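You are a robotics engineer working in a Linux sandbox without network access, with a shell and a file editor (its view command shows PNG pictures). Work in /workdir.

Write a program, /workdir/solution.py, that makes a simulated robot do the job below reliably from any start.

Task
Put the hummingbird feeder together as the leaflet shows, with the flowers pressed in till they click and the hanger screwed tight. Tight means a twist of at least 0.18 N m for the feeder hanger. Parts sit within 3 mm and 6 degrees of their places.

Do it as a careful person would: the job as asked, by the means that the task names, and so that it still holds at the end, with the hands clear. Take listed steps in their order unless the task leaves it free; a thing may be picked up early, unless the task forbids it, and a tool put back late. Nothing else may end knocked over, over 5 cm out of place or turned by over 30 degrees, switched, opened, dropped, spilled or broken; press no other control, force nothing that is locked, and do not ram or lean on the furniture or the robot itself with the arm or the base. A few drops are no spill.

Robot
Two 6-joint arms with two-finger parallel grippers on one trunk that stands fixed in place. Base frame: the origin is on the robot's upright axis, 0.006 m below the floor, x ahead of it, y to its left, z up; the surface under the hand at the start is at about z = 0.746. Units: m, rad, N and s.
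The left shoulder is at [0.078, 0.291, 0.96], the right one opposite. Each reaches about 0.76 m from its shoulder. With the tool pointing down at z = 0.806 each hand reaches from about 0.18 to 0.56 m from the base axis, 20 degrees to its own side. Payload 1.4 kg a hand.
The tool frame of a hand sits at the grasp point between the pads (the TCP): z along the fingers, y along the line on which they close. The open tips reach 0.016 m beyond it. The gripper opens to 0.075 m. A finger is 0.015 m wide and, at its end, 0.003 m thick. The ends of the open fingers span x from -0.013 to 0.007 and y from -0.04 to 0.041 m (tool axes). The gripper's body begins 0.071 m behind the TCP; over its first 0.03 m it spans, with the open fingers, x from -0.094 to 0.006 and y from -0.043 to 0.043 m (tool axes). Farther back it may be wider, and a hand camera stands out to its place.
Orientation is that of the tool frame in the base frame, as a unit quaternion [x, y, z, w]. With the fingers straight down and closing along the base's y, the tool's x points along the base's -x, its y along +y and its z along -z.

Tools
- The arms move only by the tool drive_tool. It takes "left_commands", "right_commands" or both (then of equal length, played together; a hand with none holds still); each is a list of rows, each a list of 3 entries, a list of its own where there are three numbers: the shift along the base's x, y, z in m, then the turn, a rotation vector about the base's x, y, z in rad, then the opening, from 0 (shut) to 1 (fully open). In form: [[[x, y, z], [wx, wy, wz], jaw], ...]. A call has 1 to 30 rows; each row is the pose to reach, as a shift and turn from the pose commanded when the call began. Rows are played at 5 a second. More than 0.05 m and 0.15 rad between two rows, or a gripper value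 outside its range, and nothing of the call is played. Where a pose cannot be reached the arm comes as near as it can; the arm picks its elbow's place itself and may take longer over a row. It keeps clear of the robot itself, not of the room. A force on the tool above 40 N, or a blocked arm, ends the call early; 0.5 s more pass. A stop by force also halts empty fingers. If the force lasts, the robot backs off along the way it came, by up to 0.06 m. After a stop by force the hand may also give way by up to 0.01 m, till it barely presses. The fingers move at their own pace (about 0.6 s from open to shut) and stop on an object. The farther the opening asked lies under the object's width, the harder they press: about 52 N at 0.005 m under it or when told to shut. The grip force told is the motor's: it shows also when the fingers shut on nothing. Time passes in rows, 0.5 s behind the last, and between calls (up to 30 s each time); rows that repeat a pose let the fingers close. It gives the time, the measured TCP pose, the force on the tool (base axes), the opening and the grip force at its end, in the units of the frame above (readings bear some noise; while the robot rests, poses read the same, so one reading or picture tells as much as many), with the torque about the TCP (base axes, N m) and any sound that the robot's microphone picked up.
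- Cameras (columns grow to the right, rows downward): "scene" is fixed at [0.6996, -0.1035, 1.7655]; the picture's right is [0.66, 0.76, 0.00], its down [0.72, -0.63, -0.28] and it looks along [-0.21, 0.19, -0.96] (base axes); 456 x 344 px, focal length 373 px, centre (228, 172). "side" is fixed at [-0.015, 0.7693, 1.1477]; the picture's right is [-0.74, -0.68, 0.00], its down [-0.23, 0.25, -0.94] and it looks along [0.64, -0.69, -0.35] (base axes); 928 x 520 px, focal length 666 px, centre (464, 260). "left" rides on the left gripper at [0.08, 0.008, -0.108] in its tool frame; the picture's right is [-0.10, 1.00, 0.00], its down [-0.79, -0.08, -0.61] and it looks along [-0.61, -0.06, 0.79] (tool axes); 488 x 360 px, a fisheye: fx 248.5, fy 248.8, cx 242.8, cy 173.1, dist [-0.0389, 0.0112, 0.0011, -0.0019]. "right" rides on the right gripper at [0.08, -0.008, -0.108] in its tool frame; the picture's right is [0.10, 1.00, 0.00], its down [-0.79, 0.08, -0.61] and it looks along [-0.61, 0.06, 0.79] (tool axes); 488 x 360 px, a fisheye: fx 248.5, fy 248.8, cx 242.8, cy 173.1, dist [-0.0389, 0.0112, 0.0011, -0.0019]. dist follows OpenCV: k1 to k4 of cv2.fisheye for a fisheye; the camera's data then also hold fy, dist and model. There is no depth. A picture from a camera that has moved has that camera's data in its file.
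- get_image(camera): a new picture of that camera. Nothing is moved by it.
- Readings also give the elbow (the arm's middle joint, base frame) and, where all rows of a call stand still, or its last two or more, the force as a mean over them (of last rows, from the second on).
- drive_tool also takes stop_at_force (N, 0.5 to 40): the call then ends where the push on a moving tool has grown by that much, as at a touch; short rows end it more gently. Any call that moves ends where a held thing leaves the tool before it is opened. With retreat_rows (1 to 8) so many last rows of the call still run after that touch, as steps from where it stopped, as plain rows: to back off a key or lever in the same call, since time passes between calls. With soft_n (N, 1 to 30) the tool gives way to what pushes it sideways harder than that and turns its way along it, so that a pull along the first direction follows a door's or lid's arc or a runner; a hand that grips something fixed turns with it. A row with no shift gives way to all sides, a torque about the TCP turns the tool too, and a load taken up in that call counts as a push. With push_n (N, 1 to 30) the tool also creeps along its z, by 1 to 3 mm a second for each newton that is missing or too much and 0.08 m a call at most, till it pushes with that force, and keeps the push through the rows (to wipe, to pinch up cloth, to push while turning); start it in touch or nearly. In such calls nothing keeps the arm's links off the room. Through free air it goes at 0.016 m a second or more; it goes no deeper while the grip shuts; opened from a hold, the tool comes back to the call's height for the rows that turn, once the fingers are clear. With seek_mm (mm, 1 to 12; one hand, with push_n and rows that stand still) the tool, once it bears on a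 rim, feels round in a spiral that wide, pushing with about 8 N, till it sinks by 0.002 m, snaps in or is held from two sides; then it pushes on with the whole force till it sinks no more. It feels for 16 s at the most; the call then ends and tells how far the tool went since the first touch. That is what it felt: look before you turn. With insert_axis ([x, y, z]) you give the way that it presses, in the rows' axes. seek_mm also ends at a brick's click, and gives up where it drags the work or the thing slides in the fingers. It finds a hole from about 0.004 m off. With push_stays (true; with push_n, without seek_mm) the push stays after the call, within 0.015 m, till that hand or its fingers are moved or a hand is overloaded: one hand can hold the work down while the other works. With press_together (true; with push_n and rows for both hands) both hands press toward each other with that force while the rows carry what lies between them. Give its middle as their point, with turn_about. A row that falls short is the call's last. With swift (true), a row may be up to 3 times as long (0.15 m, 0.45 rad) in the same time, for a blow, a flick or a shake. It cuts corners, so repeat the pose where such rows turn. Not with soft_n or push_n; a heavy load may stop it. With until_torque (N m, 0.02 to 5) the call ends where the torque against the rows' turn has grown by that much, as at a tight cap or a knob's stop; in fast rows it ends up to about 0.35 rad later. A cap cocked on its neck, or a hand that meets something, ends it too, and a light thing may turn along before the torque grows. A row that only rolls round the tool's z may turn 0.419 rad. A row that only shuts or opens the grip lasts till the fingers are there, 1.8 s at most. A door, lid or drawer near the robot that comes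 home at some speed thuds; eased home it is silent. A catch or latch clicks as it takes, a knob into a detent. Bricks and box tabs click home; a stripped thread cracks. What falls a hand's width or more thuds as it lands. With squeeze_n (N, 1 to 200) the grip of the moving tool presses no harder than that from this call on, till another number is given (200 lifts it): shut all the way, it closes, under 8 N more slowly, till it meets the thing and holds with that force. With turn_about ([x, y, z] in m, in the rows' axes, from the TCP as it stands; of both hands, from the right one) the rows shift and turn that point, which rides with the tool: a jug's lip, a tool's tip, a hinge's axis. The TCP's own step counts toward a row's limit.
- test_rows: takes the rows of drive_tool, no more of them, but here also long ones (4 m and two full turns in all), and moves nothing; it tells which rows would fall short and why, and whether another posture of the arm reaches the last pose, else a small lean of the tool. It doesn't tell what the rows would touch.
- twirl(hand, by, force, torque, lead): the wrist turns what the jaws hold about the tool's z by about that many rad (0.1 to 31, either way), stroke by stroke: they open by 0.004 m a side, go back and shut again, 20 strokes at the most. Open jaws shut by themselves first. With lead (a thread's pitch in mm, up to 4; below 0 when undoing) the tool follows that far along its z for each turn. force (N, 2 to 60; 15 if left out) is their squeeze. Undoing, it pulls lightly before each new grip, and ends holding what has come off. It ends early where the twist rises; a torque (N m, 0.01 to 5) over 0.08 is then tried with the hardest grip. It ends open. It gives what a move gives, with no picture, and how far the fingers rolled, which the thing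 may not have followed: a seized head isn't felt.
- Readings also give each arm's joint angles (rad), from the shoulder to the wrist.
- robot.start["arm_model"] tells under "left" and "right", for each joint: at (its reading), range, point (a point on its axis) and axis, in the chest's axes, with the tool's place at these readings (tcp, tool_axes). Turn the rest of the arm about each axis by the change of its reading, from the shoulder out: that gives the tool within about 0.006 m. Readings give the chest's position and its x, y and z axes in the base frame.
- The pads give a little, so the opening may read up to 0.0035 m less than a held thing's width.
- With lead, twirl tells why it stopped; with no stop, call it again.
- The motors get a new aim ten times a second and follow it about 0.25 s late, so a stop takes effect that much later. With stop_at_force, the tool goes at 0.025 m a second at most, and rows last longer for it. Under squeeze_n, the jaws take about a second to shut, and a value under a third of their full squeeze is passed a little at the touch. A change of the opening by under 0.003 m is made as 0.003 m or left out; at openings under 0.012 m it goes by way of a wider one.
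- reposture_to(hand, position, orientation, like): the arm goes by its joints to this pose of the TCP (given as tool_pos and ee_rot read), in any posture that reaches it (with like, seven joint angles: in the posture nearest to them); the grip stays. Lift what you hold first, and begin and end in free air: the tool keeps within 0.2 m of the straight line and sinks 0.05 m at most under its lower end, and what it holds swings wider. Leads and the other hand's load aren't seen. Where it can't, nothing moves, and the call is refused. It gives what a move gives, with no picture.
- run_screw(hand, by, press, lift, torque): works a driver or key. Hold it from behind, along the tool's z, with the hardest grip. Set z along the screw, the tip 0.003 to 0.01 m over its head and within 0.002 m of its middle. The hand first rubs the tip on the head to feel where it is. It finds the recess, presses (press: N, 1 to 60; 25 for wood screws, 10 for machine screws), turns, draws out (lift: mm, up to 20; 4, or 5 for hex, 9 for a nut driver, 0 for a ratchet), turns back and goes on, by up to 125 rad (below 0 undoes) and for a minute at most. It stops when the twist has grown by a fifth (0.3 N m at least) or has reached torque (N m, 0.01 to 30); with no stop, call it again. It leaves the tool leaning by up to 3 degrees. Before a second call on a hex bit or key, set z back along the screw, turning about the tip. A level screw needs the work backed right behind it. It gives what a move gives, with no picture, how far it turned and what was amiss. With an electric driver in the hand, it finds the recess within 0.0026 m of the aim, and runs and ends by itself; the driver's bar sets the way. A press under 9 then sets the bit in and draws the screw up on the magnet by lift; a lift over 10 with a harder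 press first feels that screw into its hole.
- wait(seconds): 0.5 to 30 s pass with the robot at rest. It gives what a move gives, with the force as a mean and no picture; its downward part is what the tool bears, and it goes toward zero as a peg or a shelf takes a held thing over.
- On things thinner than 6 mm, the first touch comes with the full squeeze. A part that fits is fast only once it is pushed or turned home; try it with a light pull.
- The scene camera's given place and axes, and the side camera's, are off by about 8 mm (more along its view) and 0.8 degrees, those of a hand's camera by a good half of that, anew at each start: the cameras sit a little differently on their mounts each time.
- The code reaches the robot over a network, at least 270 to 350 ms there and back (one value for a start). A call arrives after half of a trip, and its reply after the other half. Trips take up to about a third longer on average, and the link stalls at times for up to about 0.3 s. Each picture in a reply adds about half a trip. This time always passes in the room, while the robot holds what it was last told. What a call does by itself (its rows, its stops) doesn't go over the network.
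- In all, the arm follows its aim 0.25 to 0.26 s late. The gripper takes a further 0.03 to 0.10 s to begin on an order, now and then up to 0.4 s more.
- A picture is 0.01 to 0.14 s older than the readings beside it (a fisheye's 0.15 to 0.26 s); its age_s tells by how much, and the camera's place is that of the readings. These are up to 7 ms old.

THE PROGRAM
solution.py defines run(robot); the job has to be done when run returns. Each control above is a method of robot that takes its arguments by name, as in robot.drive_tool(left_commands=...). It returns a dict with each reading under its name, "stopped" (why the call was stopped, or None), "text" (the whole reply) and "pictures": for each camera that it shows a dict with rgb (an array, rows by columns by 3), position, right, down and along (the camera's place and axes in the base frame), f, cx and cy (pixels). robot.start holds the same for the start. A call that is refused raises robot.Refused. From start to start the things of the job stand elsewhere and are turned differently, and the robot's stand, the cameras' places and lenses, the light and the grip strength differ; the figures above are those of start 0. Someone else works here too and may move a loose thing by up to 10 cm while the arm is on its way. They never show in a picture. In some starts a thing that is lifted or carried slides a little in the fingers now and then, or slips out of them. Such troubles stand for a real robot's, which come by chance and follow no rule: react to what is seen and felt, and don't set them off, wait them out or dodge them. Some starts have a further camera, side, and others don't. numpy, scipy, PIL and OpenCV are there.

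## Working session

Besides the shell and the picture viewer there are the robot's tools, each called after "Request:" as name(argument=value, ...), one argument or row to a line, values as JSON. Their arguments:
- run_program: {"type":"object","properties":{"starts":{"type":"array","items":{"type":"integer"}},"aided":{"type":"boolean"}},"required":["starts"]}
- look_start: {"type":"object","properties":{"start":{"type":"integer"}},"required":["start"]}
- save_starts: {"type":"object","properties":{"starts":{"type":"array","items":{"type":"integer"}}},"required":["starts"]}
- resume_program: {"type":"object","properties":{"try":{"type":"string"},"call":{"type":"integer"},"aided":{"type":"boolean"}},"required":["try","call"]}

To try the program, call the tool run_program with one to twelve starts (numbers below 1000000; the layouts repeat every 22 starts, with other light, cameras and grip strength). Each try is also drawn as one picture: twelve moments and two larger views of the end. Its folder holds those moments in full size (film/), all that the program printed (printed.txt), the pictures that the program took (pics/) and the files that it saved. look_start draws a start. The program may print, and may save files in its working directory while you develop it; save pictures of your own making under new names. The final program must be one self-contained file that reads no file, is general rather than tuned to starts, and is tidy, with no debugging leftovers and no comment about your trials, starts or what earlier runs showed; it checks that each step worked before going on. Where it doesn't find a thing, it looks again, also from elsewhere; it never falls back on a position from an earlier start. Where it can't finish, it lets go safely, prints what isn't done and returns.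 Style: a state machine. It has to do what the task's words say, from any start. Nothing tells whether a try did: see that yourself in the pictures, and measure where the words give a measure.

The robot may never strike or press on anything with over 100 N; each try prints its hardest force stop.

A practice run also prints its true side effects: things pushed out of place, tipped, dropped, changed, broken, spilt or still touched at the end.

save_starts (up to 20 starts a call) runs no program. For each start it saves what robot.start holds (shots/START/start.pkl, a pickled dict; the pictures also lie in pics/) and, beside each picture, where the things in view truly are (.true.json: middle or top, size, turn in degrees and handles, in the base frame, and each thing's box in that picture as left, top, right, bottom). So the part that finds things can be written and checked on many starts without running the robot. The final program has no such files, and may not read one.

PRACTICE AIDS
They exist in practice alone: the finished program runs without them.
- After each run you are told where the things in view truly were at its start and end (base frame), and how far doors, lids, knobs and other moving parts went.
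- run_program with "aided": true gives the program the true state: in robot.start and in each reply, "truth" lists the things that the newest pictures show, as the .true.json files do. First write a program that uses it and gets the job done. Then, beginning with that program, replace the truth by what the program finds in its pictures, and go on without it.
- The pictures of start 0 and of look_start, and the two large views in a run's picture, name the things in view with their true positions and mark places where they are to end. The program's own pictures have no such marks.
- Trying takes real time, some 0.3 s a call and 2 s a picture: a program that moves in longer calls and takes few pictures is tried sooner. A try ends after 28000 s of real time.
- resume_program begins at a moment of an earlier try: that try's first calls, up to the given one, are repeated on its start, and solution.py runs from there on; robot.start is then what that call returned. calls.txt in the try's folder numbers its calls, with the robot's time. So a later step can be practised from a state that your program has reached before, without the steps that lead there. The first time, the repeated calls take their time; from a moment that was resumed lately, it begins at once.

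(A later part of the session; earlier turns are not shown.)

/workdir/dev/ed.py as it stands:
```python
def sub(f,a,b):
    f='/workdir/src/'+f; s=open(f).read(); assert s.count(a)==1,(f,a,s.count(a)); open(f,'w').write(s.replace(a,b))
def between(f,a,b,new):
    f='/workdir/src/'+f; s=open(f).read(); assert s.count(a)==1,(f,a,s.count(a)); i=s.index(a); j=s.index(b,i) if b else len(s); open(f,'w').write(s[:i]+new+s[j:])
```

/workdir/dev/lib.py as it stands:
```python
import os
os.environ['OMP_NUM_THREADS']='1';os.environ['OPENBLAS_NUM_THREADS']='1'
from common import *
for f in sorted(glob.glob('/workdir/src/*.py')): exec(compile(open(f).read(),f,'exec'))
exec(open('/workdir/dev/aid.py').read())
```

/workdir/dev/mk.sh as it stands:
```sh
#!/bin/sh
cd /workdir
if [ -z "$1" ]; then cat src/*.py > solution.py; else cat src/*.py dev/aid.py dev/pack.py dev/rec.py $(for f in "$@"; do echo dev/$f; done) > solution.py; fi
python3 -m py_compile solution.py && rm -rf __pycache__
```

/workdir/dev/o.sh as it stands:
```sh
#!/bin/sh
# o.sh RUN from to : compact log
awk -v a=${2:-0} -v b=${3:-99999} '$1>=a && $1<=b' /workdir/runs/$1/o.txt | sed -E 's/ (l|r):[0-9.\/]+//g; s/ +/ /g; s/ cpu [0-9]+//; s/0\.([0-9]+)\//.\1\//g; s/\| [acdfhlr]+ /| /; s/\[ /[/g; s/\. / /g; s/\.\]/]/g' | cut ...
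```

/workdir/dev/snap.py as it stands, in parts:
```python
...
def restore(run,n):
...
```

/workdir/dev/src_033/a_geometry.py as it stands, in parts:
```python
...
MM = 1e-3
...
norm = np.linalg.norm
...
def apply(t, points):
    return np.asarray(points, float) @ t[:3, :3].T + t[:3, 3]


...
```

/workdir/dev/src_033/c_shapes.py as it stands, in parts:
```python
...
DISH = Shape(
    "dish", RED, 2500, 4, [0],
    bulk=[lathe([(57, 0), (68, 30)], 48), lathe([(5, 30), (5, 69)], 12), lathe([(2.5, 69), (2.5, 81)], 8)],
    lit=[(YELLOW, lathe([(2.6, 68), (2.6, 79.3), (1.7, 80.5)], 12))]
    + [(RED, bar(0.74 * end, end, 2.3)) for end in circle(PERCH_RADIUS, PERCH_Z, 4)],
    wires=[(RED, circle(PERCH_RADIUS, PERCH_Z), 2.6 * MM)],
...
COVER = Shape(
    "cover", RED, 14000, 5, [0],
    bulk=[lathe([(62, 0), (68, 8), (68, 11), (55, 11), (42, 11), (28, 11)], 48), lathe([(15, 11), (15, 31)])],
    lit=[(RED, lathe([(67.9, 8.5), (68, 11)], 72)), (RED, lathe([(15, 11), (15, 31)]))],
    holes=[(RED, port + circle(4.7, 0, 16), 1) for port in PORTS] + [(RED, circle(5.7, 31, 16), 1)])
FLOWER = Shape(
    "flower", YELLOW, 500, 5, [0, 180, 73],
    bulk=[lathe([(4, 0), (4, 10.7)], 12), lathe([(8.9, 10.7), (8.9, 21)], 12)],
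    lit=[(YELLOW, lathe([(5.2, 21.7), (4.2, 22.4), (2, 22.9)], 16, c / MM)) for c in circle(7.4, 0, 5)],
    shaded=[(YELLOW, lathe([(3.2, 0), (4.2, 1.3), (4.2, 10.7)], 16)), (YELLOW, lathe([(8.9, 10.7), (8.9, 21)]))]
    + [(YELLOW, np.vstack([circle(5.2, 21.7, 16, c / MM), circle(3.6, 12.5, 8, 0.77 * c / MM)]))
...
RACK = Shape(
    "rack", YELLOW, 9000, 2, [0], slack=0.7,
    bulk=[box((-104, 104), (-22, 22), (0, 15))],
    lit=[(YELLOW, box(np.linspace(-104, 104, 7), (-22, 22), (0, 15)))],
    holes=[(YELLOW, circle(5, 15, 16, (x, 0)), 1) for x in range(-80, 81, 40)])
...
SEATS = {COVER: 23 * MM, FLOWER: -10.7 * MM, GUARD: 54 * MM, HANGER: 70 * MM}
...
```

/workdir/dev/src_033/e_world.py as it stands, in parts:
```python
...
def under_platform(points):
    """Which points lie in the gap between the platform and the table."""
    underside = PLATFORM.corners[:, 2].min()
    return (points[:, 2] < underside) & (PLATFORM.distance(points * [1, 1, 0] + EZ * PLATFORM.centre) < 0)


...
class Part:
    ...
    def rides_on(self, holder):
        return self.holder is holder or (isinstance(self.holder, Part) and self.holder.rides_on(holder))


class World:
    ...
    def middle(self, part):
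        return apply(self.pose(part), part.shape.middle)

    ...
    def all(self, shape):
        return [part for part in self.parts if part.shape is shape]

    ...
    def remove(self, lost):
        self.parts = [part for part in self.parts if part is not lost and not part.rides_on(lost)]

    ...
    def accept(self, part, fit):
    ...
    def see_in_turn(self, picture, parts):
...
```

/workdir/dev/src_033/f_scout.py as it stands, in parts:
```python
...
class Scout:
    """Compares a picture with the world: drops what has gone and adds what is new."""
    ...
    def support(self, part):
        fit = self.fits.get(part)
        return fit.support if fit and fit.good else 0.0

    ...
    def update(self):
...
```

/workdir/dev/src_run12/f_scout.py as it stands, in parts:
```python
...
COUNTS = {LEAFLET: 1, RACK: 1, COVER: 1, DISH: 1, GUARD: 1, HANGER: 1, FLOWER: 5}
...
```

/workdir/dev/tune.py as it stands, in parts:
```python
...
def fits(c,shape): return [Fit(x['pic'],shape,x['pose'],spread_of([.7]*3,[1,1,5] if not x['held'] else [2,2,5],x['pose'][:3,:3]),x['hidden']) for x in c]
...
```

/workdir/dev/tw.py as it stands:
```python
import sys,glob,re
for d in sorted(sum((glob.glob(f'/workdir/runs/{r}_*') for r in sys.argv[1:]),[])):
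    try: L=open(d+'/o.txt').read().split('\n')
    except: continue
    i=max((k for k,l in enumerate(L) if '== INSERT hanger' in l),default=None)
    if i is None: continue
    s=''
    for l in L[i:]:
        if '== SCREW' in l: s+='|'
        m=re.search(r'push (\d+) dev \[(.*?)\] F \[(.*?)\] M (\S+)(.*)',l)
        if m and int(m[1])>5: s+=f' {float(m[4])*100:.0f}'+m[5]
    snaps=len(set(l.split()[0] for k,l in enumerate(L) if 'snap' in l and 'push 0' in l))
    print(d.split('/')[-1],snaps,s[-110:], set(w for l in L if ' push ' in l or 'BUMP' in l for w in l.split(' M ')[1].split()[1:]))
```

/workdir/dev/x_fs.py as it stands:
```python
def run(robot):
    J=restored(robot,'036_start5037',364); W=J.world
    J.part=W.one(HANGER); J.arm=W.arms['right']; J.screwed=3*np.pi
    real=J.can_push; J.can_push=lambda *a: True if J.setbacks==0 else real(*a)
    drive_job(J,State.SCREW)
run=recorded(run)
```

```bash
cd /workdir/dev; ./o.sh 036_start5020 228 298 | grep -v "push " | cut -c1-150; cat ../src/f_scout.py
```

```text
231 look l72 d90 c87 f90 f89 F92 | [347 95 778] t1 e[-3 -1 1] T0
231 == CHOOSE flower t 402
232 scout scene l80 r88 d93 a94 | miss [348 95 778] t1 e[-2 -1 1] T0
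232 == APPROACH flower t 402
234 scout right l70 F87 | miss [726 -93 753] t0 e[0 -1 -1] T0
234 pick flower r [726 -93 763] y15 p55 t0 r0 g20 c2.2
234 == GRASP flower t 410
236 look l52 F82 | [726 -93 753] t0 e[0 -1 -1] T0
241 look l36! F44! | [726 -93 753] t0 e[0 -1 -1] T0
243 shut [22.1] 51.4
245 look l71 F50 | [727 -94 783] t0 e[-0 -1 -0] T0
245 == CARRY flower t 427
245 goal r [470 160 763] y90 p55 t-0 r0 g20 c1.5 SET_DOWN
245 == SET_DOWN flower t 427
247 adopt? dish 0.63 [219 105 782] 1
247 scout right l79 d61 F66 f76 | miss [472 162 786] t2 e[-3 1 -1] T1
253 scout right l78 F87 | miss [471 163 754] t0 e[-2 1 -0] T0
253 == CHOOSE flower t 446
254 scout scene l81 r89 d17! c10! a95 | miss [471 163 754] t0 e[-2 1 -0] T0
254 == APPROACH dish t 446
257 scout left l84 D8! c9! f0! f0! f0! f74 | miss [210 112 783] t0 e[-113 53 -0] T0
257 !! SETBACK approach the dish cannot be seen from here
257 pick dish l [210 112 808] y-45 p-5 t0 r0 g20 c0.2
257 == RECOVER dish t 458
261 adopt? dish 0.76 [321 59 782] 0
261 adopt? flower 0.64 [275 52 787] 0
261 adopt? flower 0.74 [341 102 787] 0
261 scout left D77 c9! a80 f0! f0! f0! h55 f69 f0! f0! | miss [321 59 783] t0 e[-2 -0 -0] T0
261 == SEARCH dish t 466
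261 known a[537 -25 751] t0 e[-1 -1 -0] T0; h[417 -51 752] t102 e[-2 -1 -0] T102; f[471 162 754] t0 e[-2 -0 -0] T0; f[275 52 787] t0 e[-6 7 10] T0; f[
261 == CHOOSE dish t 466
262 scout scene l80 r88 D81 c86 a83 | miss [321 58 782] t0 e[-2 -1 -1] T0
262 == APPROACH flower t 466
264 scout left l82 d70 c85 r73 F0! f0! a91 f82 f81 h77 f85 | miss [275 52 787] t0 e[-6 7 10] T0
264 removed flower [275 52 776]
264 !! SETBACK approach the flower is not where it was
264 pick flower l [275 52 797] y-45 p20 t0 r0 g20 c0.1
264 == RECOVER flower t 472
268 scout left l83 d81 c70 r73 f77 f0! f78 h62 f83 | miss -
268 == SEARCH flower t 478
268 known a[536 -25 750] t0 e[-2 -1 -1] T0; h[417 -51 752] t102 e[-2 -1 -0] T102; f[471 162 754] t0 e[-2 -0 -0] T0; f[341 102 787] t0 e[-9 6 10] T0
268 == CHOOSE flower t 478
269 scout scene l81 r87 d93 c96 a82 | miss -
269 == APPROACH flower t 478
271 adopt? hanger 0.61 [418 -51 751] 102
271 scout left l89 d74 c88 r75 F90 a95 f83 f70 f81 f86 h61 | miss [345 101 785] t1 e[-5 5 8] T0
271 pick flower l [341 102 797] y-60 p20 t0 r0 g20 c0.2
271 == GRASP flower t 482
273 look l92 d70 c82 r80 F85 a97 f83 f84 f80 f85 h62 | [347 97 779] t1 e[-3 1 2] T0
276 look l91 d68 c84 r68 F82 f86 f74 f75 f89 h71 | [347 97 779] t1 e[-3 1 2] T0
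281 look l92 d64 c83 r86 F85 f88 f87 f87 h66 | [347 97 779] t1 e[-3 1 2] T0
283 shut [22.1] 51.9
285 look l91 d53 c7! r70 F70 f0! a89 f0! f0! f86 h11! | [346 97 808] t3 e[-2 -1 1] T1
285 == CARRY flower t 506
285 goal l [295 95 791] y-45 p20 t0 r0 g20 c0.1 INSERT
285 == INSERT flower t 506
287 scout left l82 d2! c3! F76 f0! f0! f0! h45! f83 | miss [298 98 813] t1 e[-3 -0 2] T3
287 !! SETBACK insert the feeder is not where it was
287 == RECOVER flower t 509
289 adopt? dish 0.76 [283 54 783] 0
289 scout scene l81 r87 d87 c29! a84 | miss [297 98 813] t1 e[-3 1 1] T3
289 == SET_DOWN flower t 517
291 adopt? flower 0.63 [521 169 752] 71
291 scout left d11! c5! r94 F58 f0! a79 f0! f21! h69 f62 | miss [378 209 782] t3 e[-2 -0 2] T1
295 adopt? dish 0.62 [389 164 783] 0
295 adopt? flower 0.80 [531 169 752] 147
295 adopt? flower 0.78 [362 131 786] 0
295 adopt? flower 0.81 [418 189 787] 0
295 adopt? flower 0.79 [410 140 788] 0
295 scout left l80 d78 c5! r67 F83 a91 f0! f0! f0! f21! f80 h76 f88 f89 f0! | miss [382 208 778] t1 e[-2 -0 1] T0
295 == CHOOSE flower t 531
296 removed flower [471 162 744]
296 scout scene l81 r88 d89 c95 a85 | miss [382 208 778] t1 e[-2 0 1] T0
296 == APPROACH flower t 531
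298 scout left d80 c83 r70 f46! a82 f80 f0! h70 f75 | miss [382 208 778] t1 e[-2 0 1] T0
298 !! SETBACK approach the flower cannot be seen from here
298 pick flower l [382 208 788] y-15 p20 t1 r0 g16 c1.1
298 == RECOVER flower t 541
# ---------------------------------------------------------------------------
# Finding things that are not where they are expected
# ---------------------------------------------------------------------------
Patch = namedtuple("Patch", "place radius level")      # level: height of the surface that it lies on
LEANS = {COVER: (10, 22, 36, 50), GUARD: range(15, 180, 21), HANGER: range(10, 150, 16), FLOWER: range(20, 170, 24)}


class Scout:
    """Compares a picture with the world: drops what has gone and adds what is new."""

    def __init__(self, world, picture):
        self.world, self.picture = world, picture
        self.fits = world.see(picture)

    def support(self, part):
        fit = self.fits.get(part)
        return fit.support if fit and fit.good else 0.0

    def hides(self, part):
        """Whether too little of the part's place shows to tell if it is there."""
        return not self.support(part) and (part not in self.fits or self.fits[part].share < 0.6)

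    def silhouette(self, part, colour):
        """The pixels that the part has in this colour."""
        picture, shape, at = self.picture, part.shape, self.world.pose(part)
        image = np.zeros(picture.size[::-1], np.uint8)
        for _, corners in (piece for piece in shape.lit + shape.shaded if piece[0] == colour):
            px = picture.pixels(apply(at, corners))
            if picture.shows(px).any():
                cv2.fillConvexPoly(image, cv2.convexHull(np.rint(px).astype(np.int32)), 1)
        for _, corners, radius in (wire for wire in shape.wires if wire[0] == colour):
            points = apply(at, along(corners, radius)[0])
            px = np.rint(picture.pixels(points)).astype(int)
            widths = 2 * radius / norm(points - picture.pose[:3, 3], axis=1) * picture.focal[0]
            for i in np.flatnonzero(picture.shows(px)):
                cv2.line(image, px[i - 1].tolist(), px[i].tolist(), 1, int(min(widths[i], 50)) + 1)
        return image

    def gone(self, part):
        """Whether the part's place is in plain view and lacks its colour."""
        shape, picture = part.shape, self.picture
        if shape in FIXTURES or self.support(part) or not (part.holder is None or self.support(part.holder)):
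            return False
        trace = Trace(picture, shape, self.world.pose(part), self.world.screen(picture, [part]))
        inside = self.silhouette(part, shape.colour)
        return trace.share > 0.9 and (picture.mask[shape.colour] & (grown(inside, 2) > 0)).sum() < 0.15 * inside.sum()

    def level_under(self, px):
        """The height of the cover's or the rack's top, if it lies behind this pixel, or else the table's."""
        for part in self.world.all(COVER) + self.world.all(RACK):
            at, top = self.world.pose(part), part.shape.hulls[0]
            height = top.corners[:, 2].max()
            point = apply(inv(at), self.picture.on_level(px, at[2, 3] + height + 10 * MM))
            if not isinstance(part.holder, Arm) and top.distance(np.r_[point[:2], height - MM]) < 0:
                return at[2, 3] + height
        return self.world.table

    def patches(self, shape, doubted=()):
        """Patches of about the shape's colour and size that no known part explains, largest first."""
        world, picture = self.world, self.picture
        known = sum((self.silhouette(part, shape.colour) for part in world.parts if part not in doubted),
                    np.zeros(picture.size[::-1], np.uint8))
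        mask = picture.mask[shape.colour] & (grown(known, 3 if picture.name in HANDS else 2) == 0)
        labels = cv2.connectedComponents(grown(mask.astype(np.uint8), 2 if shape is DISH else 1))[1][mask]
        all_px, hidden, found = np.argwhere(mask)[:, ::-1], world.screen(picture, doubted), []
        for label in np.flatnonzero(np.bincount(labels) >= 8):
            px = all_px[labels == label]
            level = self.level_under(px.mean(0)) if shape.extent < 0.05 else world.table
            points = picture.on_level(px, level + shape.anchor[2])
            area = ((points - picture.pose[:3, 3])**2).sum() / picture.focal[0]**2
            centre, radius = cv2.minEnclosingCircle(points[:, :2].astype(np.float32))
            place = np.r_[centre, points[0, 2]]
            near = (world.on_bench(place, 0) if world.all(RACK) and shape is not RACK
                    else world.reach(place) < {LEAFLET: 1.2, RACK: 0.7}.get(shape, 0.85))
            if (near and 0.2 < area / shape.area < 8 and radius < 2 * shape.extent + 0.04
                    and hidden(points[::len(px) // 8]).mean() < 0.6):
                found.append((area, Patch(place, radius, level)))
        return [patch for _, patch in sorted(found, key=lambda entry: -entry[0])]

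    def guesses(self, shape, patch):
        """Poses in which the shape may lie on the patch, for each of its resting tilts."""
        for tilt in shape.rests:
            if shape is LEAFLET:
                headings = np.arctan2(patch.place[1], patch.place[0]) + np.arange(-160, -19, 7) * DEG
                yield [shape.resting(patch.place - rot(EZ * heading) @ shape.anchor, patch.level, 0, heading)
                       for heading in headings]
            elif np.sin(tilt) > 0.1:
                headings = np.arange(0, 360, 15 if shape is HANGER else 30) * DEG
                lying = [shape.resting(patch.place, patch.level, tilt, heading) for heading in headings]
                yield [spun for at in lying for spun in spins(shape, at, 2 if shape is FLOWER else 1)]
            else:
                yield spins(shape, shape.resting(patch.place, patch.level, tilt), 24 if shape is RACK else 4)

    def leanings(self, shape, patch, doubted):
        """Poses in which the shape would lean on other things, on the line of sight to the patch."""
        relief, sight = Relief(self.world, 0, *doubted), self.picture.pose[:3, 3] - patch.place
        places = patch.place + np.arange(-0.03, 0.07, 0.002)[:, None] * sight / sight[2]
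        if relief.room(places[places[:, 2] < patch.place[2] + 0.03, :2]).min() > shape.extent:
            return
        for tilt in np.multiply(LEANS[shape], DEG):
            count = int((22 if shape is HANGER else 14) * np.sin(tilt)) + 4
            for heading in np.arange(count) * 2 * np.pi / count:
                axes = rot(EZ * heading) @ rot(EX * tilt)
                poses = np.array([pose(place - axes @ shape.middle, axes) for place in places])
                yield from spins(shape, poses[(relief.clearance(poses, shape.points[::3]) > -2 * MM).argmax()], 2)

    def identify(self, shape, patch, doubted):
        """The best fit of the shape to the patch."""
        world, picture = self.world, self.picture
        rows = world.relative(picture, None, patch.place)[1]
        rows[2, world.table_index] += 1
        doubt = 5 + 0.4 * min(abs(patch.radius - shape.extent), patch.radius) / MM
        spread = rows @ world.covariance @ rows.T + spread_of([doubt, doubt, 1], [0.5, 0.5, 3 + 0.2 / shape.extent])
        hidden = world.screen(picture, doubted)

        def best(poses, count, extra=0.0):
            spin = [0, 0, 10 * (shape is FLOWER)]
            return Fit.best([Fit(picture, shape, at, spread + extra + spread_of([0] * 3, spin, at[:3, :3]), hidden)
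                             for at in poses], count)

        fit = max((best(poses, 3) for poses in self.guesses(shape, patch)), key=lambda fit: fit.merit)
        if shape in world.fallen and picture.name in HANDS and fit.merit < 0.8:
            poses = list(self.leanings(shape, patch, doubted))
            if poses:
                wide = spread_of([3, 3, 5], [7, 7, 7])
                leaning = best(spins(shape, best(poses + [fit.pose], 8, wide).pose, 8), 4, wide)
                sunk = apply(leaning.pose, shape.points)[:, 2].min() < world.table - 9 * MM
                fit = leaning if leaning.support > 0.62 and leaning.merit > fit.merit + 0.06 and not sunk else fit
        return self.right_way_up(fit) if shape is GUARD else fit

    def right_way_up(self, fit):
        """The ant guard's fit with its hollow face towards the camera, unless that face is not seen."""
        turned_over = turned(fit.pose, fit.pose[:3, 0] * np.pi, apply(fit.pose, GUARD.middle))
        sight = self.picture.pose[:3, 3] - fit.pose[:3, 3]
        flat, hollow = (Fit(self.picture, GUARD, at, fit.spread, fit.hidden).finish()
                        for at in sorted((fit.pose, turned_over), key=lambda at: at[:3, 2] @ sight))
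        return hollow if hollow.support > 0.7 * flat.support else flat

    def adopt(self, fit, doubted):
        """Takes a fit into the world, unless a known part explains that place as well."""
        world, shape = self.world, fit.shape
        middle = apply(fit.pose, shape.middle)
        rivals = [part for part in doubted if (part.shape is shape and COUNTS[shape] == 1)
                  or (part.shape.colour == shape.colour and norm(world.middle(part) - middle) < 18 * MM)]
        if any((self.support(rival) and self.fits[rival].merit > fit.merit - 0.07)
               or (shape in FIXTURES and rival.proof > fit.proof) for rival in rivals):
            return
        part = next((rival for rival in rivals if rival.shape is shape), None) or world.add(shape)
        for rival in set(rivals) - {part}:
            world.remove(rival)
        turn = np.arctan2(*(fit.pose[:3, 1::-1].T @ world.pose(part)[:3, 0])) if shape is DISH else 0
        world.forget_spins(part)
        world.put_down(part, fit.pose @ pose(axes=rot(EZ * (turn - wrap(turn, np.pi / 2)))), 20)
        self.fits[part] = world.match(self.picture, part)
        if self.fits[part].good:
            world.accept(part, self.fits[part])

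    def discover(self, shapes):
        """Looks for these shapes of one colour and size, till no patch yields another."""
        world = self.world
        tried = []
        for _ in range(12):
            doubted = [part for part in world.parts if part.shape in shapes and part.holder is None
                       and (part in self.fits or shapes != [HANGER, FLOWER]) and self.support(part) < 0.68]
            doubted += [part for part in world.parts if any(part.rides_on(other) for other in doubted)]
            wanted = [shape for shape in shapes
                      if (FLOWER in world.unfinished() if shape is FLOWER else set(world.all(shape)) <= set(doubted))]
            patches = [patch for patch in (self.patches(wanted[-1], doubted) if wanted else [])
                       if self.resolves(wanted[-1], patch) and all(norm(patch.place - at) > 4 * MM for at in tried)]
            if not patches:
                return
            tried.append(patches[0].place)
            fit = max((self.identify(shape, patches[0], doubted) for shape in wanted), key=lambda fit: fit.support)
            plain = fit.trace.share > 0.55 or under_platform(apply(fit.pose, fit.shape.points)).any()
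            if fit.good and plain and fit.support > (0.65 if fit.shape is RACK else 0.56):
                self.adopt(fit, doubted)

    def resolves(self, shape, patch):
        """Whether the shape would be large enough in the picture to be told by its outline."""
        return shape.radius / norm(patch.place - self.picture.pose[:3, 3]) * self.picture.focal[0] > (
            9 if self.picture.name in HANDS else 15)

    def try_seats(self, shape):
        """Looks for this kind of part in its free places on the feeder."""
        world = self.world
        for seat in world.seats(shape):
            px = self.picture.pixels(apply(world.pose(seat[0]), seat[1] + shape.anchor))
            flowery = shape is FLOWER and self.picture.shows(px) and sample(self.picture.mask[YELLOW], px) > 0.5
            if (flowery or shape in world.missing()) and self.picture.name in HANDS:
                part = world.add(shape)
                world.put_in(part, seat, 2)
                fit = self.fits[part] = world.match(self.picture, part)
                if fit.good and fit.support > 0.6 and fit.share > 0.5 and world.size(self.picture, part) > 9:
                    world.accept(part, fit)
                else:
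                    world.remove(part)

    def update(self):
        world = self.world
        for part in [part for part in world.parts if part.shape is not DISH and self.gone(part)]:
            world.remove(part)
        for guard in (part for part in world.all(GUARD) if part.holder is None and self.support(part)):
            at = self.right_way_up(self.fits[guard]).pose
            if at[:3, 2] @ world.pose(guard)[:3, 2] < 0 and BRIGHT in self.fits[guard].trace.colours:
                world.put_down(guard, at, 2)
        for shape in SEATS:
            self.try_seats(shape)
        for shapes in ([LEAFLET], [RACK], [COVER], [DISH], [GUARD], [HANGER, FLOWER]):
            if not any(part.shape in FIXTURES and part.proof > 0.68 for part in world.all(shapes[0])):
                self.discover(shapes)
        return self

    def clues(self):
        """Places where the picture shows the colour of something missing."""
        colours = {shape.colour for shape in self.world.missing()}
        return [patch.place for shape in (COVER, GUARD, FLOWER) if shape.colour in colours
                for patch in self.patches(shape)]
```

```bash
cd /workdir/dev; python3 show.py 036_start5020 2 1.2 247 261 271 295; grep -n "    def see(" -A48 ../src/e_world.py; grep -n "def match" -A22 ../src/e_world.py;  grep -n "def forget_spins" -A8 ../src/e_world.py; grep -n "def seats" -A14 ../src/e_world.py; grep -n "def accept" -A22 ../src/e_world.py; sed -i 's/3\*np.pi/9*np.pi/' x_fs.py; ./mk.sh trace.py res.py x_fs.py
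```

```text
460:    def see(self, picture):
461-        """Learns from every part that the picture shows where it is expected; returns the fits."""
462-        parts = sorted((part for part in self.parts if self.size(picture, part) > 7),
463-                       key=lambda part: -self.size(picture, part))
464-        turn = self.aim(picture)[3:]
465-        if parts and np.trace(turn @ self.covariance @ turn.T) > (1 * DEG)**2:
466-            # The first fit sets the camera's aim, so that one leads with which the others agree best.
467-            orders = [[lead] + [part for part in parts if part is not lead] for lead in parts[:5]]
468-            parts = max(orders, key=partial(self.agreement, picture))
469-        return self.see_in_turn(picture, parts)
470-
471-
390:    def match(self, picture, part, extra=0.0):
391-        """Fits a part to the picture, without learning from it yet."""
392-        shape = part.shape
393-        at, rows = self.relative(picture, part, shape.middle)
394-        spread = rows @ self.covariance @ rows.T + 0.3 * slack_of(shape, (at - picture.pose)[:3, 3]) + extra
395-        hidden = self.screen(picture, [part])
396-        count = 1 if part.spin_known else {DISH: 12, COVER: 8}.get(shape, 4)
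397-        return Fit.best([Fit(picture, shape, at, spread, hidden) for at in spins(shape, at, count)], 4)
398-
399-    def accept(self, part, fit):
400-        part.local, part.proof = inv(self.pose(part.holder)) @ fit.start, max(part.proof, fit.proof)
401-        _, rows = self.relative(fit.picture, part, part.shape.middle)
402-        slack = slack_of(part.shape, (fit.pose - fit.picture.pose)[:3, 3])
403-        trust = np.linalg.inv(np.eye(6) + fit.information @ slack)
404-        self.learn(rows, trust @ fit.information, trust @ fit.pull)
405-        self.aim(fit.picture)
406-        if not part.spin_known:
407-            part.spin_known = len(fit.trace) > 35 and fit.share > 0.5 and fit.picture.name in HANDS
408-            self.loosen(part, spread_of([0] * 3, [0, 0, 3 if part.spin_known else 8], self.pose(part)[:3, :3]))
409-
410-    def see_fingers(self, picture):
411-        """Finds the camera's place on the gripper from the outline of the fingers."""
412-        arm = self.arms[picture.name]
271:    def forget_spins(self, holder):
272-        """Allows for a part, and all that rides on it, having turned by any angle."""
273-        for part in self.parts:
274-            part.spin_known &= not (part is holder or part.rides_on(holder))
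275-
276-    def add(self, shape):
277-        free = [slot for slot in self.slots if all(slot is not part.index for part in self.parts)]
278-        self.parts.append(Part(shape, np.eye(4), free[0] if free else self.grow([0] * 6)))
279-        return self.parts[-1]
288:    def seats(self, shape):
289-        """The free places on the feeder for this kind of part: (holder, point in the holder's frame)."""
290-        dish, cover = self.one(DISH), self.one(COVER)
291-        if shape is FLOWER:
292-            seats = [(cover, port + EZ * SEATS[shape]) for port in PORTS] if cover and cover.done else []
293-        else:
294-            seats = [(dish, EZ * SEATS[shape])] if dish else []
295-        return [(holder, point) for holder, point in seats if not any(
296-            part.holder is holder and norm(part.local[:3, 3] - point) < 0.02 for part in self.all(shape))]
297-
298-    def put_in(self, part, seat, doubt):
299-        """Starts again from a seat on the feeder, with a height that is known to so many mm."""
300-        self.reset(part, seat[0], pose(seat[1]), spread_of([0.5, 0.5, doubt], [doubt, doubt, 10]))
301-        part.spin_known = False
302-
399:    def accept(self, part, fit):
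400-        part.local, part.proof = inv(self.pose(part.holder)) @ fit.start, max(part.proof, fit.proof)
401-        _, rows = self.relative(fit.picture, part, part.shape.middle)
402-        slack = slack_of(part.shape, (fit.pose - fit.picture.pose)[:3, 3])
403-        trust = np.linalg.inv(np.eye(6) + fit.information @ slack)
404-        self.learn(rows, trust @ fit.information, trust @ fit.pull)
405-        self.aim(fit.picture)
406-        if not part.spin_known:
407-            part.spin_known = len(fit.trace) > 35 and fit.share > 0.5 and fit.picture.name in HANDS
408-            self.loosen(part, spread_of([0] * 3, [0, 0, 3 if part.spin_known else 8], self.pose(part)[:3, :3]))
409-
410-    def see_fingers(self, picture):
411-        """Finds the camera's place on the gripper from the outline of the fingers."""
412-        arm = self.arms[picture.name]
413-        at, rows = self.relative(picture, arm, Gripper.middle)
414-        fit = Fit(picture, gripper_at(arm.width), at, rows @ self.covariance @ rows.T, self.screen(picture, [arm]))
415-        if fit.finish().support > 0.6 and fit.surprise < 30:
416-            self.learn(rows, fit.information, fit.pull)
417-
418-    def size(self, picture, part):
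419-        """The part's radius in pixels."""
420-        return part.shape.radius / norm(self.middle(part) - picture.pose[:3, 3]) * picture.focal[0]
421-
```

View /workdir/dev/a.png

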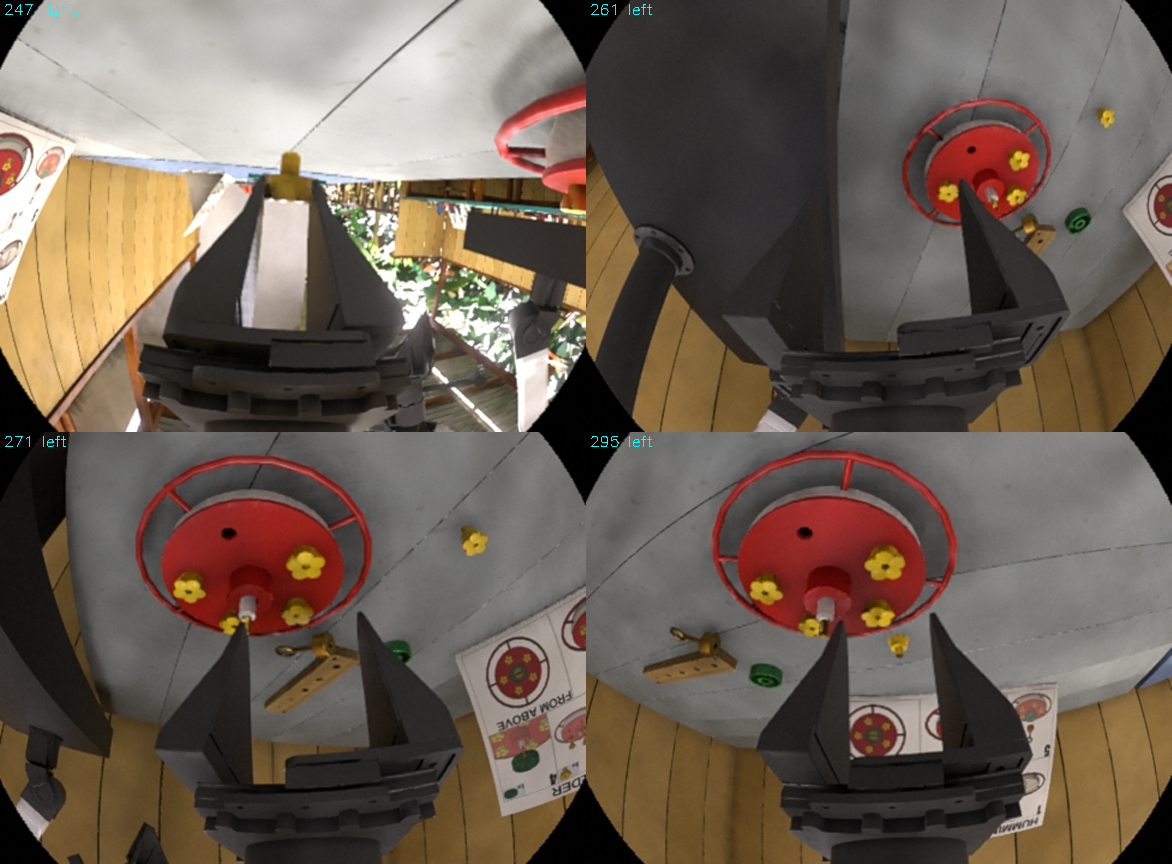

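Request:
resume_program(
  try="036_start5037",
  call=364,
  aided=true,
)

```text
start 5037: the program ran to its end; ended at 873 s after 97 calls; force stops 0; side effects: none; picture: runs/039_start5037/film.png
truly, at the start (base frame, m): feeder dish middle [0.468, 0.117, 0.782], turned -115.0 degrees; feeder cover middle [0.599, 0.413, 0.757], turned 0.0 degrees; ant guard middle [0.637, 0.166, 0.75], turned 71.0 degrees; feeder flower middle [0.482, -0.19, 0.753], turned -94.0 degrees; feeder flower middle [0.304, 0.077, 0.753], turned -52.0 degrees; feeder flower middle [0.657, 0.086, 0.753], turned -156.0 degrees; feeder flower middle [0.515, -0.079, 0.753], turned -4.0 degrees; feeder flower middle [0.36, -0.209, 0.753], turned -129.0 degrees; feeder hanger middle [0.476, -0.312, 0.751], turned -120.0 degrees
truly, at the end (base frame, m): feeder dish middle [0.283, -0.072, 0.782], turned -36.0 degrees; feeder cover middle [0.282, -0.073, 0.78], turned 38.0 degrees; ant guard middle [0.283, -0.073, 0.804], turned 146.0 degrees; feeder flower middle [0.32, -0.098, 0.777], turned 88.0 degrees; feeder flower middle [0.237, -0.074, 0.777], turned 43.0 degrees; feeder flower middle [0.27, -0.116, 0.777], turned -108.0 degrees; feeder flower middle [0.318, -0.045, 0.777], turned 149.0 degrees; feeder flower middle [0.267, -0.03, 0.777], turned 13.0 degrees; feeder hanger middle [0.283, -0.072, 0.849], turned 110.0 degrees
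screw the right hand has fallen short
The feeder is put together.
```

```bash
cd /workdir/dev; ./o.sh 039_start5037 0 100 | grep -A14 -B3 SETBACK | cut -c1-110;  python3 tw.py 039; grep -n "def see_in_turn" -A24 ../src/e_world.py; cat t28.py; cat replay.py
```

```text
0 == SCREW hanger t 686
3 shut [25.7] 51.9
4 !! SETBACK screw the right hand has fallen short
4 == RECOVER hanger t 693
5 push 0 dev [2.6 0.9 4.0] F [-0 -1 3] M 0.06
9 scout right l76 d87 r71 c97 a82 H68 f77 f78 f66 f74 | miss [294 -62 848] t1 e[4 3 -2] T0
9 == SEARCH hanger t 702
9 known h[294 -62 848] t1 e[4 3 -2] T0
9 == CHOOSE hanger t 702
10 scout scene l80 r77 d81 | miss [294 -62 848] t1 e[4 3 -2] T0
10 == VERIFY hanger t 702
11 look l77 d86 r73 c97 a79 H66 f76 f79 f66 f74 | [294 -62 848] t0 e[4 3 -2] T0
11 == SCREW hanger t 702
13 look d94 r73 c91 a81 H73 f91 f84 f84 f78 f68 | [293 -63 849] t0 e[3 2 -1] T0
16 shut [26.1] 51.3
17 push 33 dev [-3.9 -0.0 -10.5] F [3 -2 25] M -0.03
18 push 33 dev [-2.8 -1.6 -12.0] F [0 1 26] M 0.0
441:    def see_in_turn(self, picture, parts):
442-        fits = {}
443-        for part in parts:
444-            fit = self.match(picture, part)
445-            if part.shape is FLOWER and part.spin_known and fit.share > 0.5 and fit.support < 0.65:
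446-                part.spin_known = False
447-                fit = self.match(picture, part)
448-            if fit.good:
449-                self.accept(part, fit)
450-            if fit.good and part.shape is COVER:
451-                self.follow_flowers(picture, part)
452-            fits[part] = fit
453-        return fits
454-
455-    def agreement(self, picture, parts):
456-        """How well the picture would bear the parts out, if they were fitted in this order."""
457-        trial, parts = deepcopy((self, parts), {id(shape): shape for shape in COUNTS})
458-        return sum(fit.support**2 for fit in trial.see_in_turn(picture, parts).values() if fit.good)
459-
460-    def see(self, picture):
461-        """Learns from every part that the picture shows where it is expected; returns the fits."""
462-        parts = sorted((part for part in self.parts if self.size(picture, part) > 7),
463-                       key=lambda part: -self.size(picture, part))
464-        turn = self.aim(picture)[3:]
465-        if parts and np.trace(turn @ self.covariance @ turn.T) > (1 * DEG)**2:
import replay,sys,io,contextlib
from lib import rundir
import numpy as np
run=sys.argv[1]
ns=replay.program(rundir(run)+'/solution.py')
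f=ns['Job'].search
def g(s):
    print(ns['RP'].i,'clues',s.clues,'insp',s.inspected,s.swept,file=sys.stderr); return f(s)
ns['Job'].search=g
with contextlib.redirect_stdout(io.StringIO()): replay.play(run,ns,360)
"""replay.py RUN [solution]: runs a program against a recorded log (tolerant of differing drive counts)."""
import os
os.environ['OMP_NUM_THREADS']='1';os.environ['OPENBLAS_NUM_THREADS']='1'
from common import *
import sys
class End(BaseException): pass
class Replay:
    replay=True
    class Refused(Exception): pass
    def __init__(s,L,ns,upto=10**9):
        s.L=L; s.i=0; s.start=L[0][2]; s.last=dict(s.start,stopped=None); s.ns=ns; s.upto=upto; s.W=None
        init=ns['World'].__init__
        def hook(w,st): init(w,st); s.W=s.W or w
        ns['World'].__init__=hook
    def step(s):
        s.i+=1
        if s.i>=min(len(s.L),s.upto+1): raise End()
        return s.L[s.i]
    def get_image(s,camera):
        while True:
            n,k,r=s.step()
            if n=='get_image':
                if k['camera']==camera: return r
            elif not isinstance(r,str): s.W.read(r); s.last=r
    def drive_tool(s,**k):
        if s.i+1>=len(s.L) or s.L[s.i+1][0]!='get_image':
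            r=s.step()[2]
            if isinstance(r,str): raise s.Refused(r)
            s.last=r
        return s.last
    wait=drive_tool
def program(path):
    ns={}; exec(compile(open(path).read(),path,'exec'),ns); return ns
def play(run,ns,upto=10**9):
    R=Replay(getlog(run),ns,upto); ns['RP']=R
    try: ns['run'](R)
    except End: pass
    return R
if __name__=='__main__':
    play(sys.argv[1],program(sys.argv[3] if len(sys.argv)>3 else '/workdir/solution.py'),int(sys.argv[2]) if len(sys.argv)>2 else 10**9)
```

```bash
cd /workdir/dev; ./o.sh 039_start5037 17 100 | grep -v "^[0-9]* push 0" | cut -c1-100 | awk 'NR<12 || NR>50'; grep -n "def follow_flowers" -A18 ../src/e_world.py; python3 - <<'EOF'
from ed import *
sub('f_scout.py','''            plain = fit.trace.share > 0.55 or under_platform(apply(fit.pose, fit.shape.points)).any()
            if fit.good and plain and fit.support > (0.65 if fit.shape is RACK else 0.56):
''','''            tucked = fit.shape.extent < 0.05 and under_platform(apply(fit.pose, fit.shape.points)).any()
            if fit.good and (fit.trace.share > 0.55 or tucked) and fit.support > (0.65 if fit.shape is RACK else 0.56):
''')
sub('f_scout.py','''            world.accept(part, self.fits[part])

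''','''            world.accept(part, self.fits[part])
            riders = [rider for kind in SEATS for rider in world.all(kind) if rider.rides_on(part)]
            self.fits.update(world.see_in_turn(self.picture, riders))

''')
sub('f_scout.py','''                else:
                    world.remove(part)

''','''                else:
                    world.remove(part)
        seated = [world.middle(part) for part in world.all(shape) if isinstance(part.holder, Part) and self.support(part)]
        for part in world.all(shape):
            if part.holder is None and any(norm(world.middle(part) - middle) < 16 * MM for middle in seated):
                world.remove(part)

''')
sub('f_scout.py','''"""Looks for this kind of part in its free places on the feeder."""''','''"""Looks for this kind of part in its places on the feeder; one that sits there is not loose as well."""''')
EOF
grep -n "^SEATS" -A2 ../src/*.py
```

```text
17 push 33 dev [-3.9 -0.0 -10.5] F [3 -2 25] M -0.03
18 push 33 dev [-2.8 -1.6 -12.0] F [0 1 26] M 0.0
19 push 33 dev [-3.6 -2.2 -12.3] F [1 0 26] M 0.04
20 push 33 dev [-3.6 -2.7 -12.7] F [0 2 24] M 0.03
21 push 33 dev [-4.5 -3.0 -13.3] F [1 0 23] M 0.02
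22 push 33 dev [-6.2 -3.9 -13.1] F [2 3 24] M 0.03
28 look d84 r81 c97 a92 H74 f67 f86 f65 | [294 -63 849] t1 e[3 2 -1] T0
28 == SCREW hanger t 744
35 shut [26.5] 51.7
36 push 33 dev [-4.7 1.5 -4.9] F [1 -0 25] M -0.04
37 push 33 dev [-2.8 -0.3 -5.1] F [0 0 30] M 0.0
422:    def follow_flowers(self, picture, cover):
423-        """Turns the cover to where the picture shows the flowers that hide its ports."""
424-        angles, at = wrap(np.arange(180) * 2 * DEG), self.pose(cover)
425-        flowers = [part for part in self.parts if part.holder is cover]
426-        if not flowers or unit((picture.pose - at)[:3, 3])[2] < 0.4:
427-            return
428-        heads = sum(np.abs(wrap(angles - np.arctan2(*flower.local[1::-1, 3]))) < 14 * DEG for flower in flowers)
429-        ring = apply(at, circle(45, 19, len(angles)))
430-        px = picture.pixels(ring)
431-        seen = picture.shows(px) & ~self.screen(picture, flowers)(ring)
432-        yellow = seen * (2 * sample(picture.mask[YELLOW], px) - 1)
433-        worth = np.array([yellow @ np.roll(heads, i) for i in range(len(angles))]) - 2 * np.abs(angles)
434-        misses = np.array([(yellow < 0) @ np.roll(heads, i) for i in range(len(angles))])
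435-        near = (worth - 1e3 * (np.abs(angles) > 36 * DEG)).argmax()
436-        best = worth.argmax() if misses[near] > misses[worth.argmax()] + 8 else near
437-        if worth[best] > 7 and misses[0] > misses[best] + 3:
438-            cover.local = cover.local @ pose(axes=rot(EZ * angles[best]))
439-            self.loosen(cover, spread_of([0] * 3, [0, 0, 3]))
440-
../src/c_shapes.py:213:SEATS = {COVER: 23 * MM, FLOWER: -10.7 * MM, GUARD: 54 * MM, HANGER: 70 * MM}
../src/c_shapes.py-214-
../src/c_shapes.py-215-
```

```bash
cd /workdir/dev; python3 - <<'EOF'
from ed import *
sub('f_scout.py','''        rivals = [part for part in doubted if (part.shape is shape and COUNTS[shape] == 1)
                  or (part.shape.colour == shape.colour and norm(world.middle(part) - middle) < 18 * MM)]
''','''        rivals = [part for part in doubted if (part.shape is shape and COUNTS[shape] == 1)
                  or (part.holder is None and norm(world.middle(part) - middle) < 18 * MM)]
''')
sub('f_scout.py','''        seated = [world.middle(part) for part in world.all(shape) if isinstance(part.holder, Part) and self.support(part)]
        for part in world.all(shape):
            if part.holder is None and any(norm(world.middle(part) - middle) < 16 * MM for middle in seated):
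''','''        seated = [part for part in world.all(shape) if isinstance(part.holder, Part) and self.support(part)]
        for part in world.all(shape):
            if part.holder is None and any(norm(world.middle(part) - world.middle(twin)) < 16 * MM for twin in seated):
''')
EOF
cat > t32.py <<'EOF'
from snap import *
for n in (247,261,264,271,295,298):
    J,P=restore('036_start5020',n); W=J.world; s=Scout(W,P).update()
    print(n,' '.join(f"{p.shape.name[0]}{'' if p.holder is None else '^'}{np.round(W.middle(p)*1e3).astype(int)}{s.support(p)*100:.0f}" for p in W.parts if p.shape in (DISH,COVER,FLOWER)))
EOF
python3 t32.py
```

```text
247 c^[322  58 780]0 d[321  58 782]0 f^[279  44 777]0 f^[322  13 777]0 f^[365  45 776]0 f^[472 163 786]66 f^[348  95 778]76
261 c^[321  59 781]80 d[321  59 783]77 f^[279  45 777]72 f^[322  14 777]0 f^[365  46 777]74 f[471 162 754]69 f^[348  96 778]74
264 c^[322  59 780]85 d[321  58 782]70 f^[279  44 777]0 f^[323  14 777]82 f^[365  45 776]81 f[471 162 754]85 f^[348  95 778]0 f[275  52 787]0 f[341 102 787]0
271 c^[322  58 780]88 d[321  58 782]74 f^[279  44 777]83 f^[322  13 777]81 f^[365  45 777]70 f[471 162 754]86 f^[348  95 778]0 f[345 101 785]90
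295 c^[389 164 781]64 d[389 164 784]78 f^[369 123 778]82 f^[421 132 778]83 f^[430 184 778]81 f[471 162 755]0 f^[382 208 779]0 f[382 208 778]83 f[531 170 754]73
298 c^[389 164 782]83 d[389 164 784]80 f^[369 123 778]0 f^[422 132 778]0 f^[429 185 778]0 f^[382 208 780]0 f[382 208 778]0 f[535 168 750]75 f[365 128 784]0 f[425 186 783]80 f[410 140 788]0
```

```bash
cd /workdir/dev; python3 - <<'EOF'
from ed import *
sub('f_scout.py','if isinstance(part.holder, Part) and self.support(part)]','if self.support(part.holder)]')
EOF
python3 t32.py; ./mk.sh trace.py; for r in ../runs/036_*; do echo $r $(grep -c SETBACK $r/o.txt); grep "SETBACK\|CRASH" $r/o.txt | cut -c1-90 | head -4; done
```

```text
247 c^[322  58 780]0 d[321  58 782]0 f^[279  44 777]0 f^[322  13 777]0 f^[365  45 776]0 f^[472 163 786]66 f^[348  95 778]76
261 c^[321  59 781]80 d[321  59 783]77 f^[279  45 777]72 f^[322  14 777]0 f^[365  46 777]74 f[471 162 754]69 f^[348  96 778]74
264 c^[322  59 780]85 d[321  58 782]70 f^[279  44 777]0 f^[323  14 777]82 f^[365  45 776]81 f[471 162 754]85 f^[348  95 778]0
271 c^[322  58 780]88 d[321  58 782]74 f^[279  44 777]83 f^[322  13 777]81 f^[365  45 777]70 f[471 162 754]86 f^[348  95 778]0
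295 c^[389 164 781]64 d[389 164 784]78 f^[369 123 778]82 f^[421 132 778]83 f^[430 184 778]81 f[471 162 755]0 f^[382 208 779]0 f[382 208 778]83 f[531 170 754]73
298 c^[389 164 782]83 d[389 164 784]80 f^[369 123 778]0 f^[422 132 778]0 f^[429 185 778]0 f^[382 208 780]0 f[535 168 750]75 f[410 140 788]0
../runs/036_start5016 25
421 !! SETBACK screw the right hand has fallen short
438 !! SETBACK screw the right hand has fallen short
452 !! SETBACK screw the right hand has fallen short
466 !! SETBACK screw the right hand has fallen short
../runs/036_start5017 1
199 !! SETBACK approach the flower is not where it was
../runs/036_start5018 0
../runs/036_start5019 1
56 !! SETBACK grasp the cover is not between the fingers
../runs/036_start5020 8
257 !! SETBACK approach the dish cannot be seen from here
264 !! SETBACK approach the flower is not where it was
287 !! SETBACK insert the feeder is not where it was
298 !! SETBACK approach the flower cannot be seen from here
../runs/036_start5021 0
../runs/036_start5022 0
../runs/036_start5023 2
206 !! SETBACK approach the flower is not where it was
242 !! SETBACK insert stopped in row 4 (right hand): the held thing left the tool; the com
../runs/036_start5025 25
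260 !! SETBACK insert stopped in row 14 (left hand): the held thing left the tool; the com
433 !! SETBACK screw the right hand has fallen short
435 !! SETBACK recover stopped in row 1 (right hand): the force on the tool passed its lim
448 !! SETBACK screw the right hand has fallen short
../runs/036_start5031 3
44 !! SETBACK insert stopped in row 4 (left hand): the held thing left the tool; the comma
230 !! SETBACK approach the flower is not where it was
353 !! SETBACK grasp stopped in row 7 (right hand): the held thing left the tool; the comm
../runs/036_start5036 0
../runs/036_start5037 25
116 !! SETBACK approach the flower is not where it was
368 !! SETBACK screw the right hand has fallen short
370 !! SETBACK recover stopped in row 1 (right hand): the force on the tool passed its lim
383 !! SETBACK screw the right hand has fallen short
```

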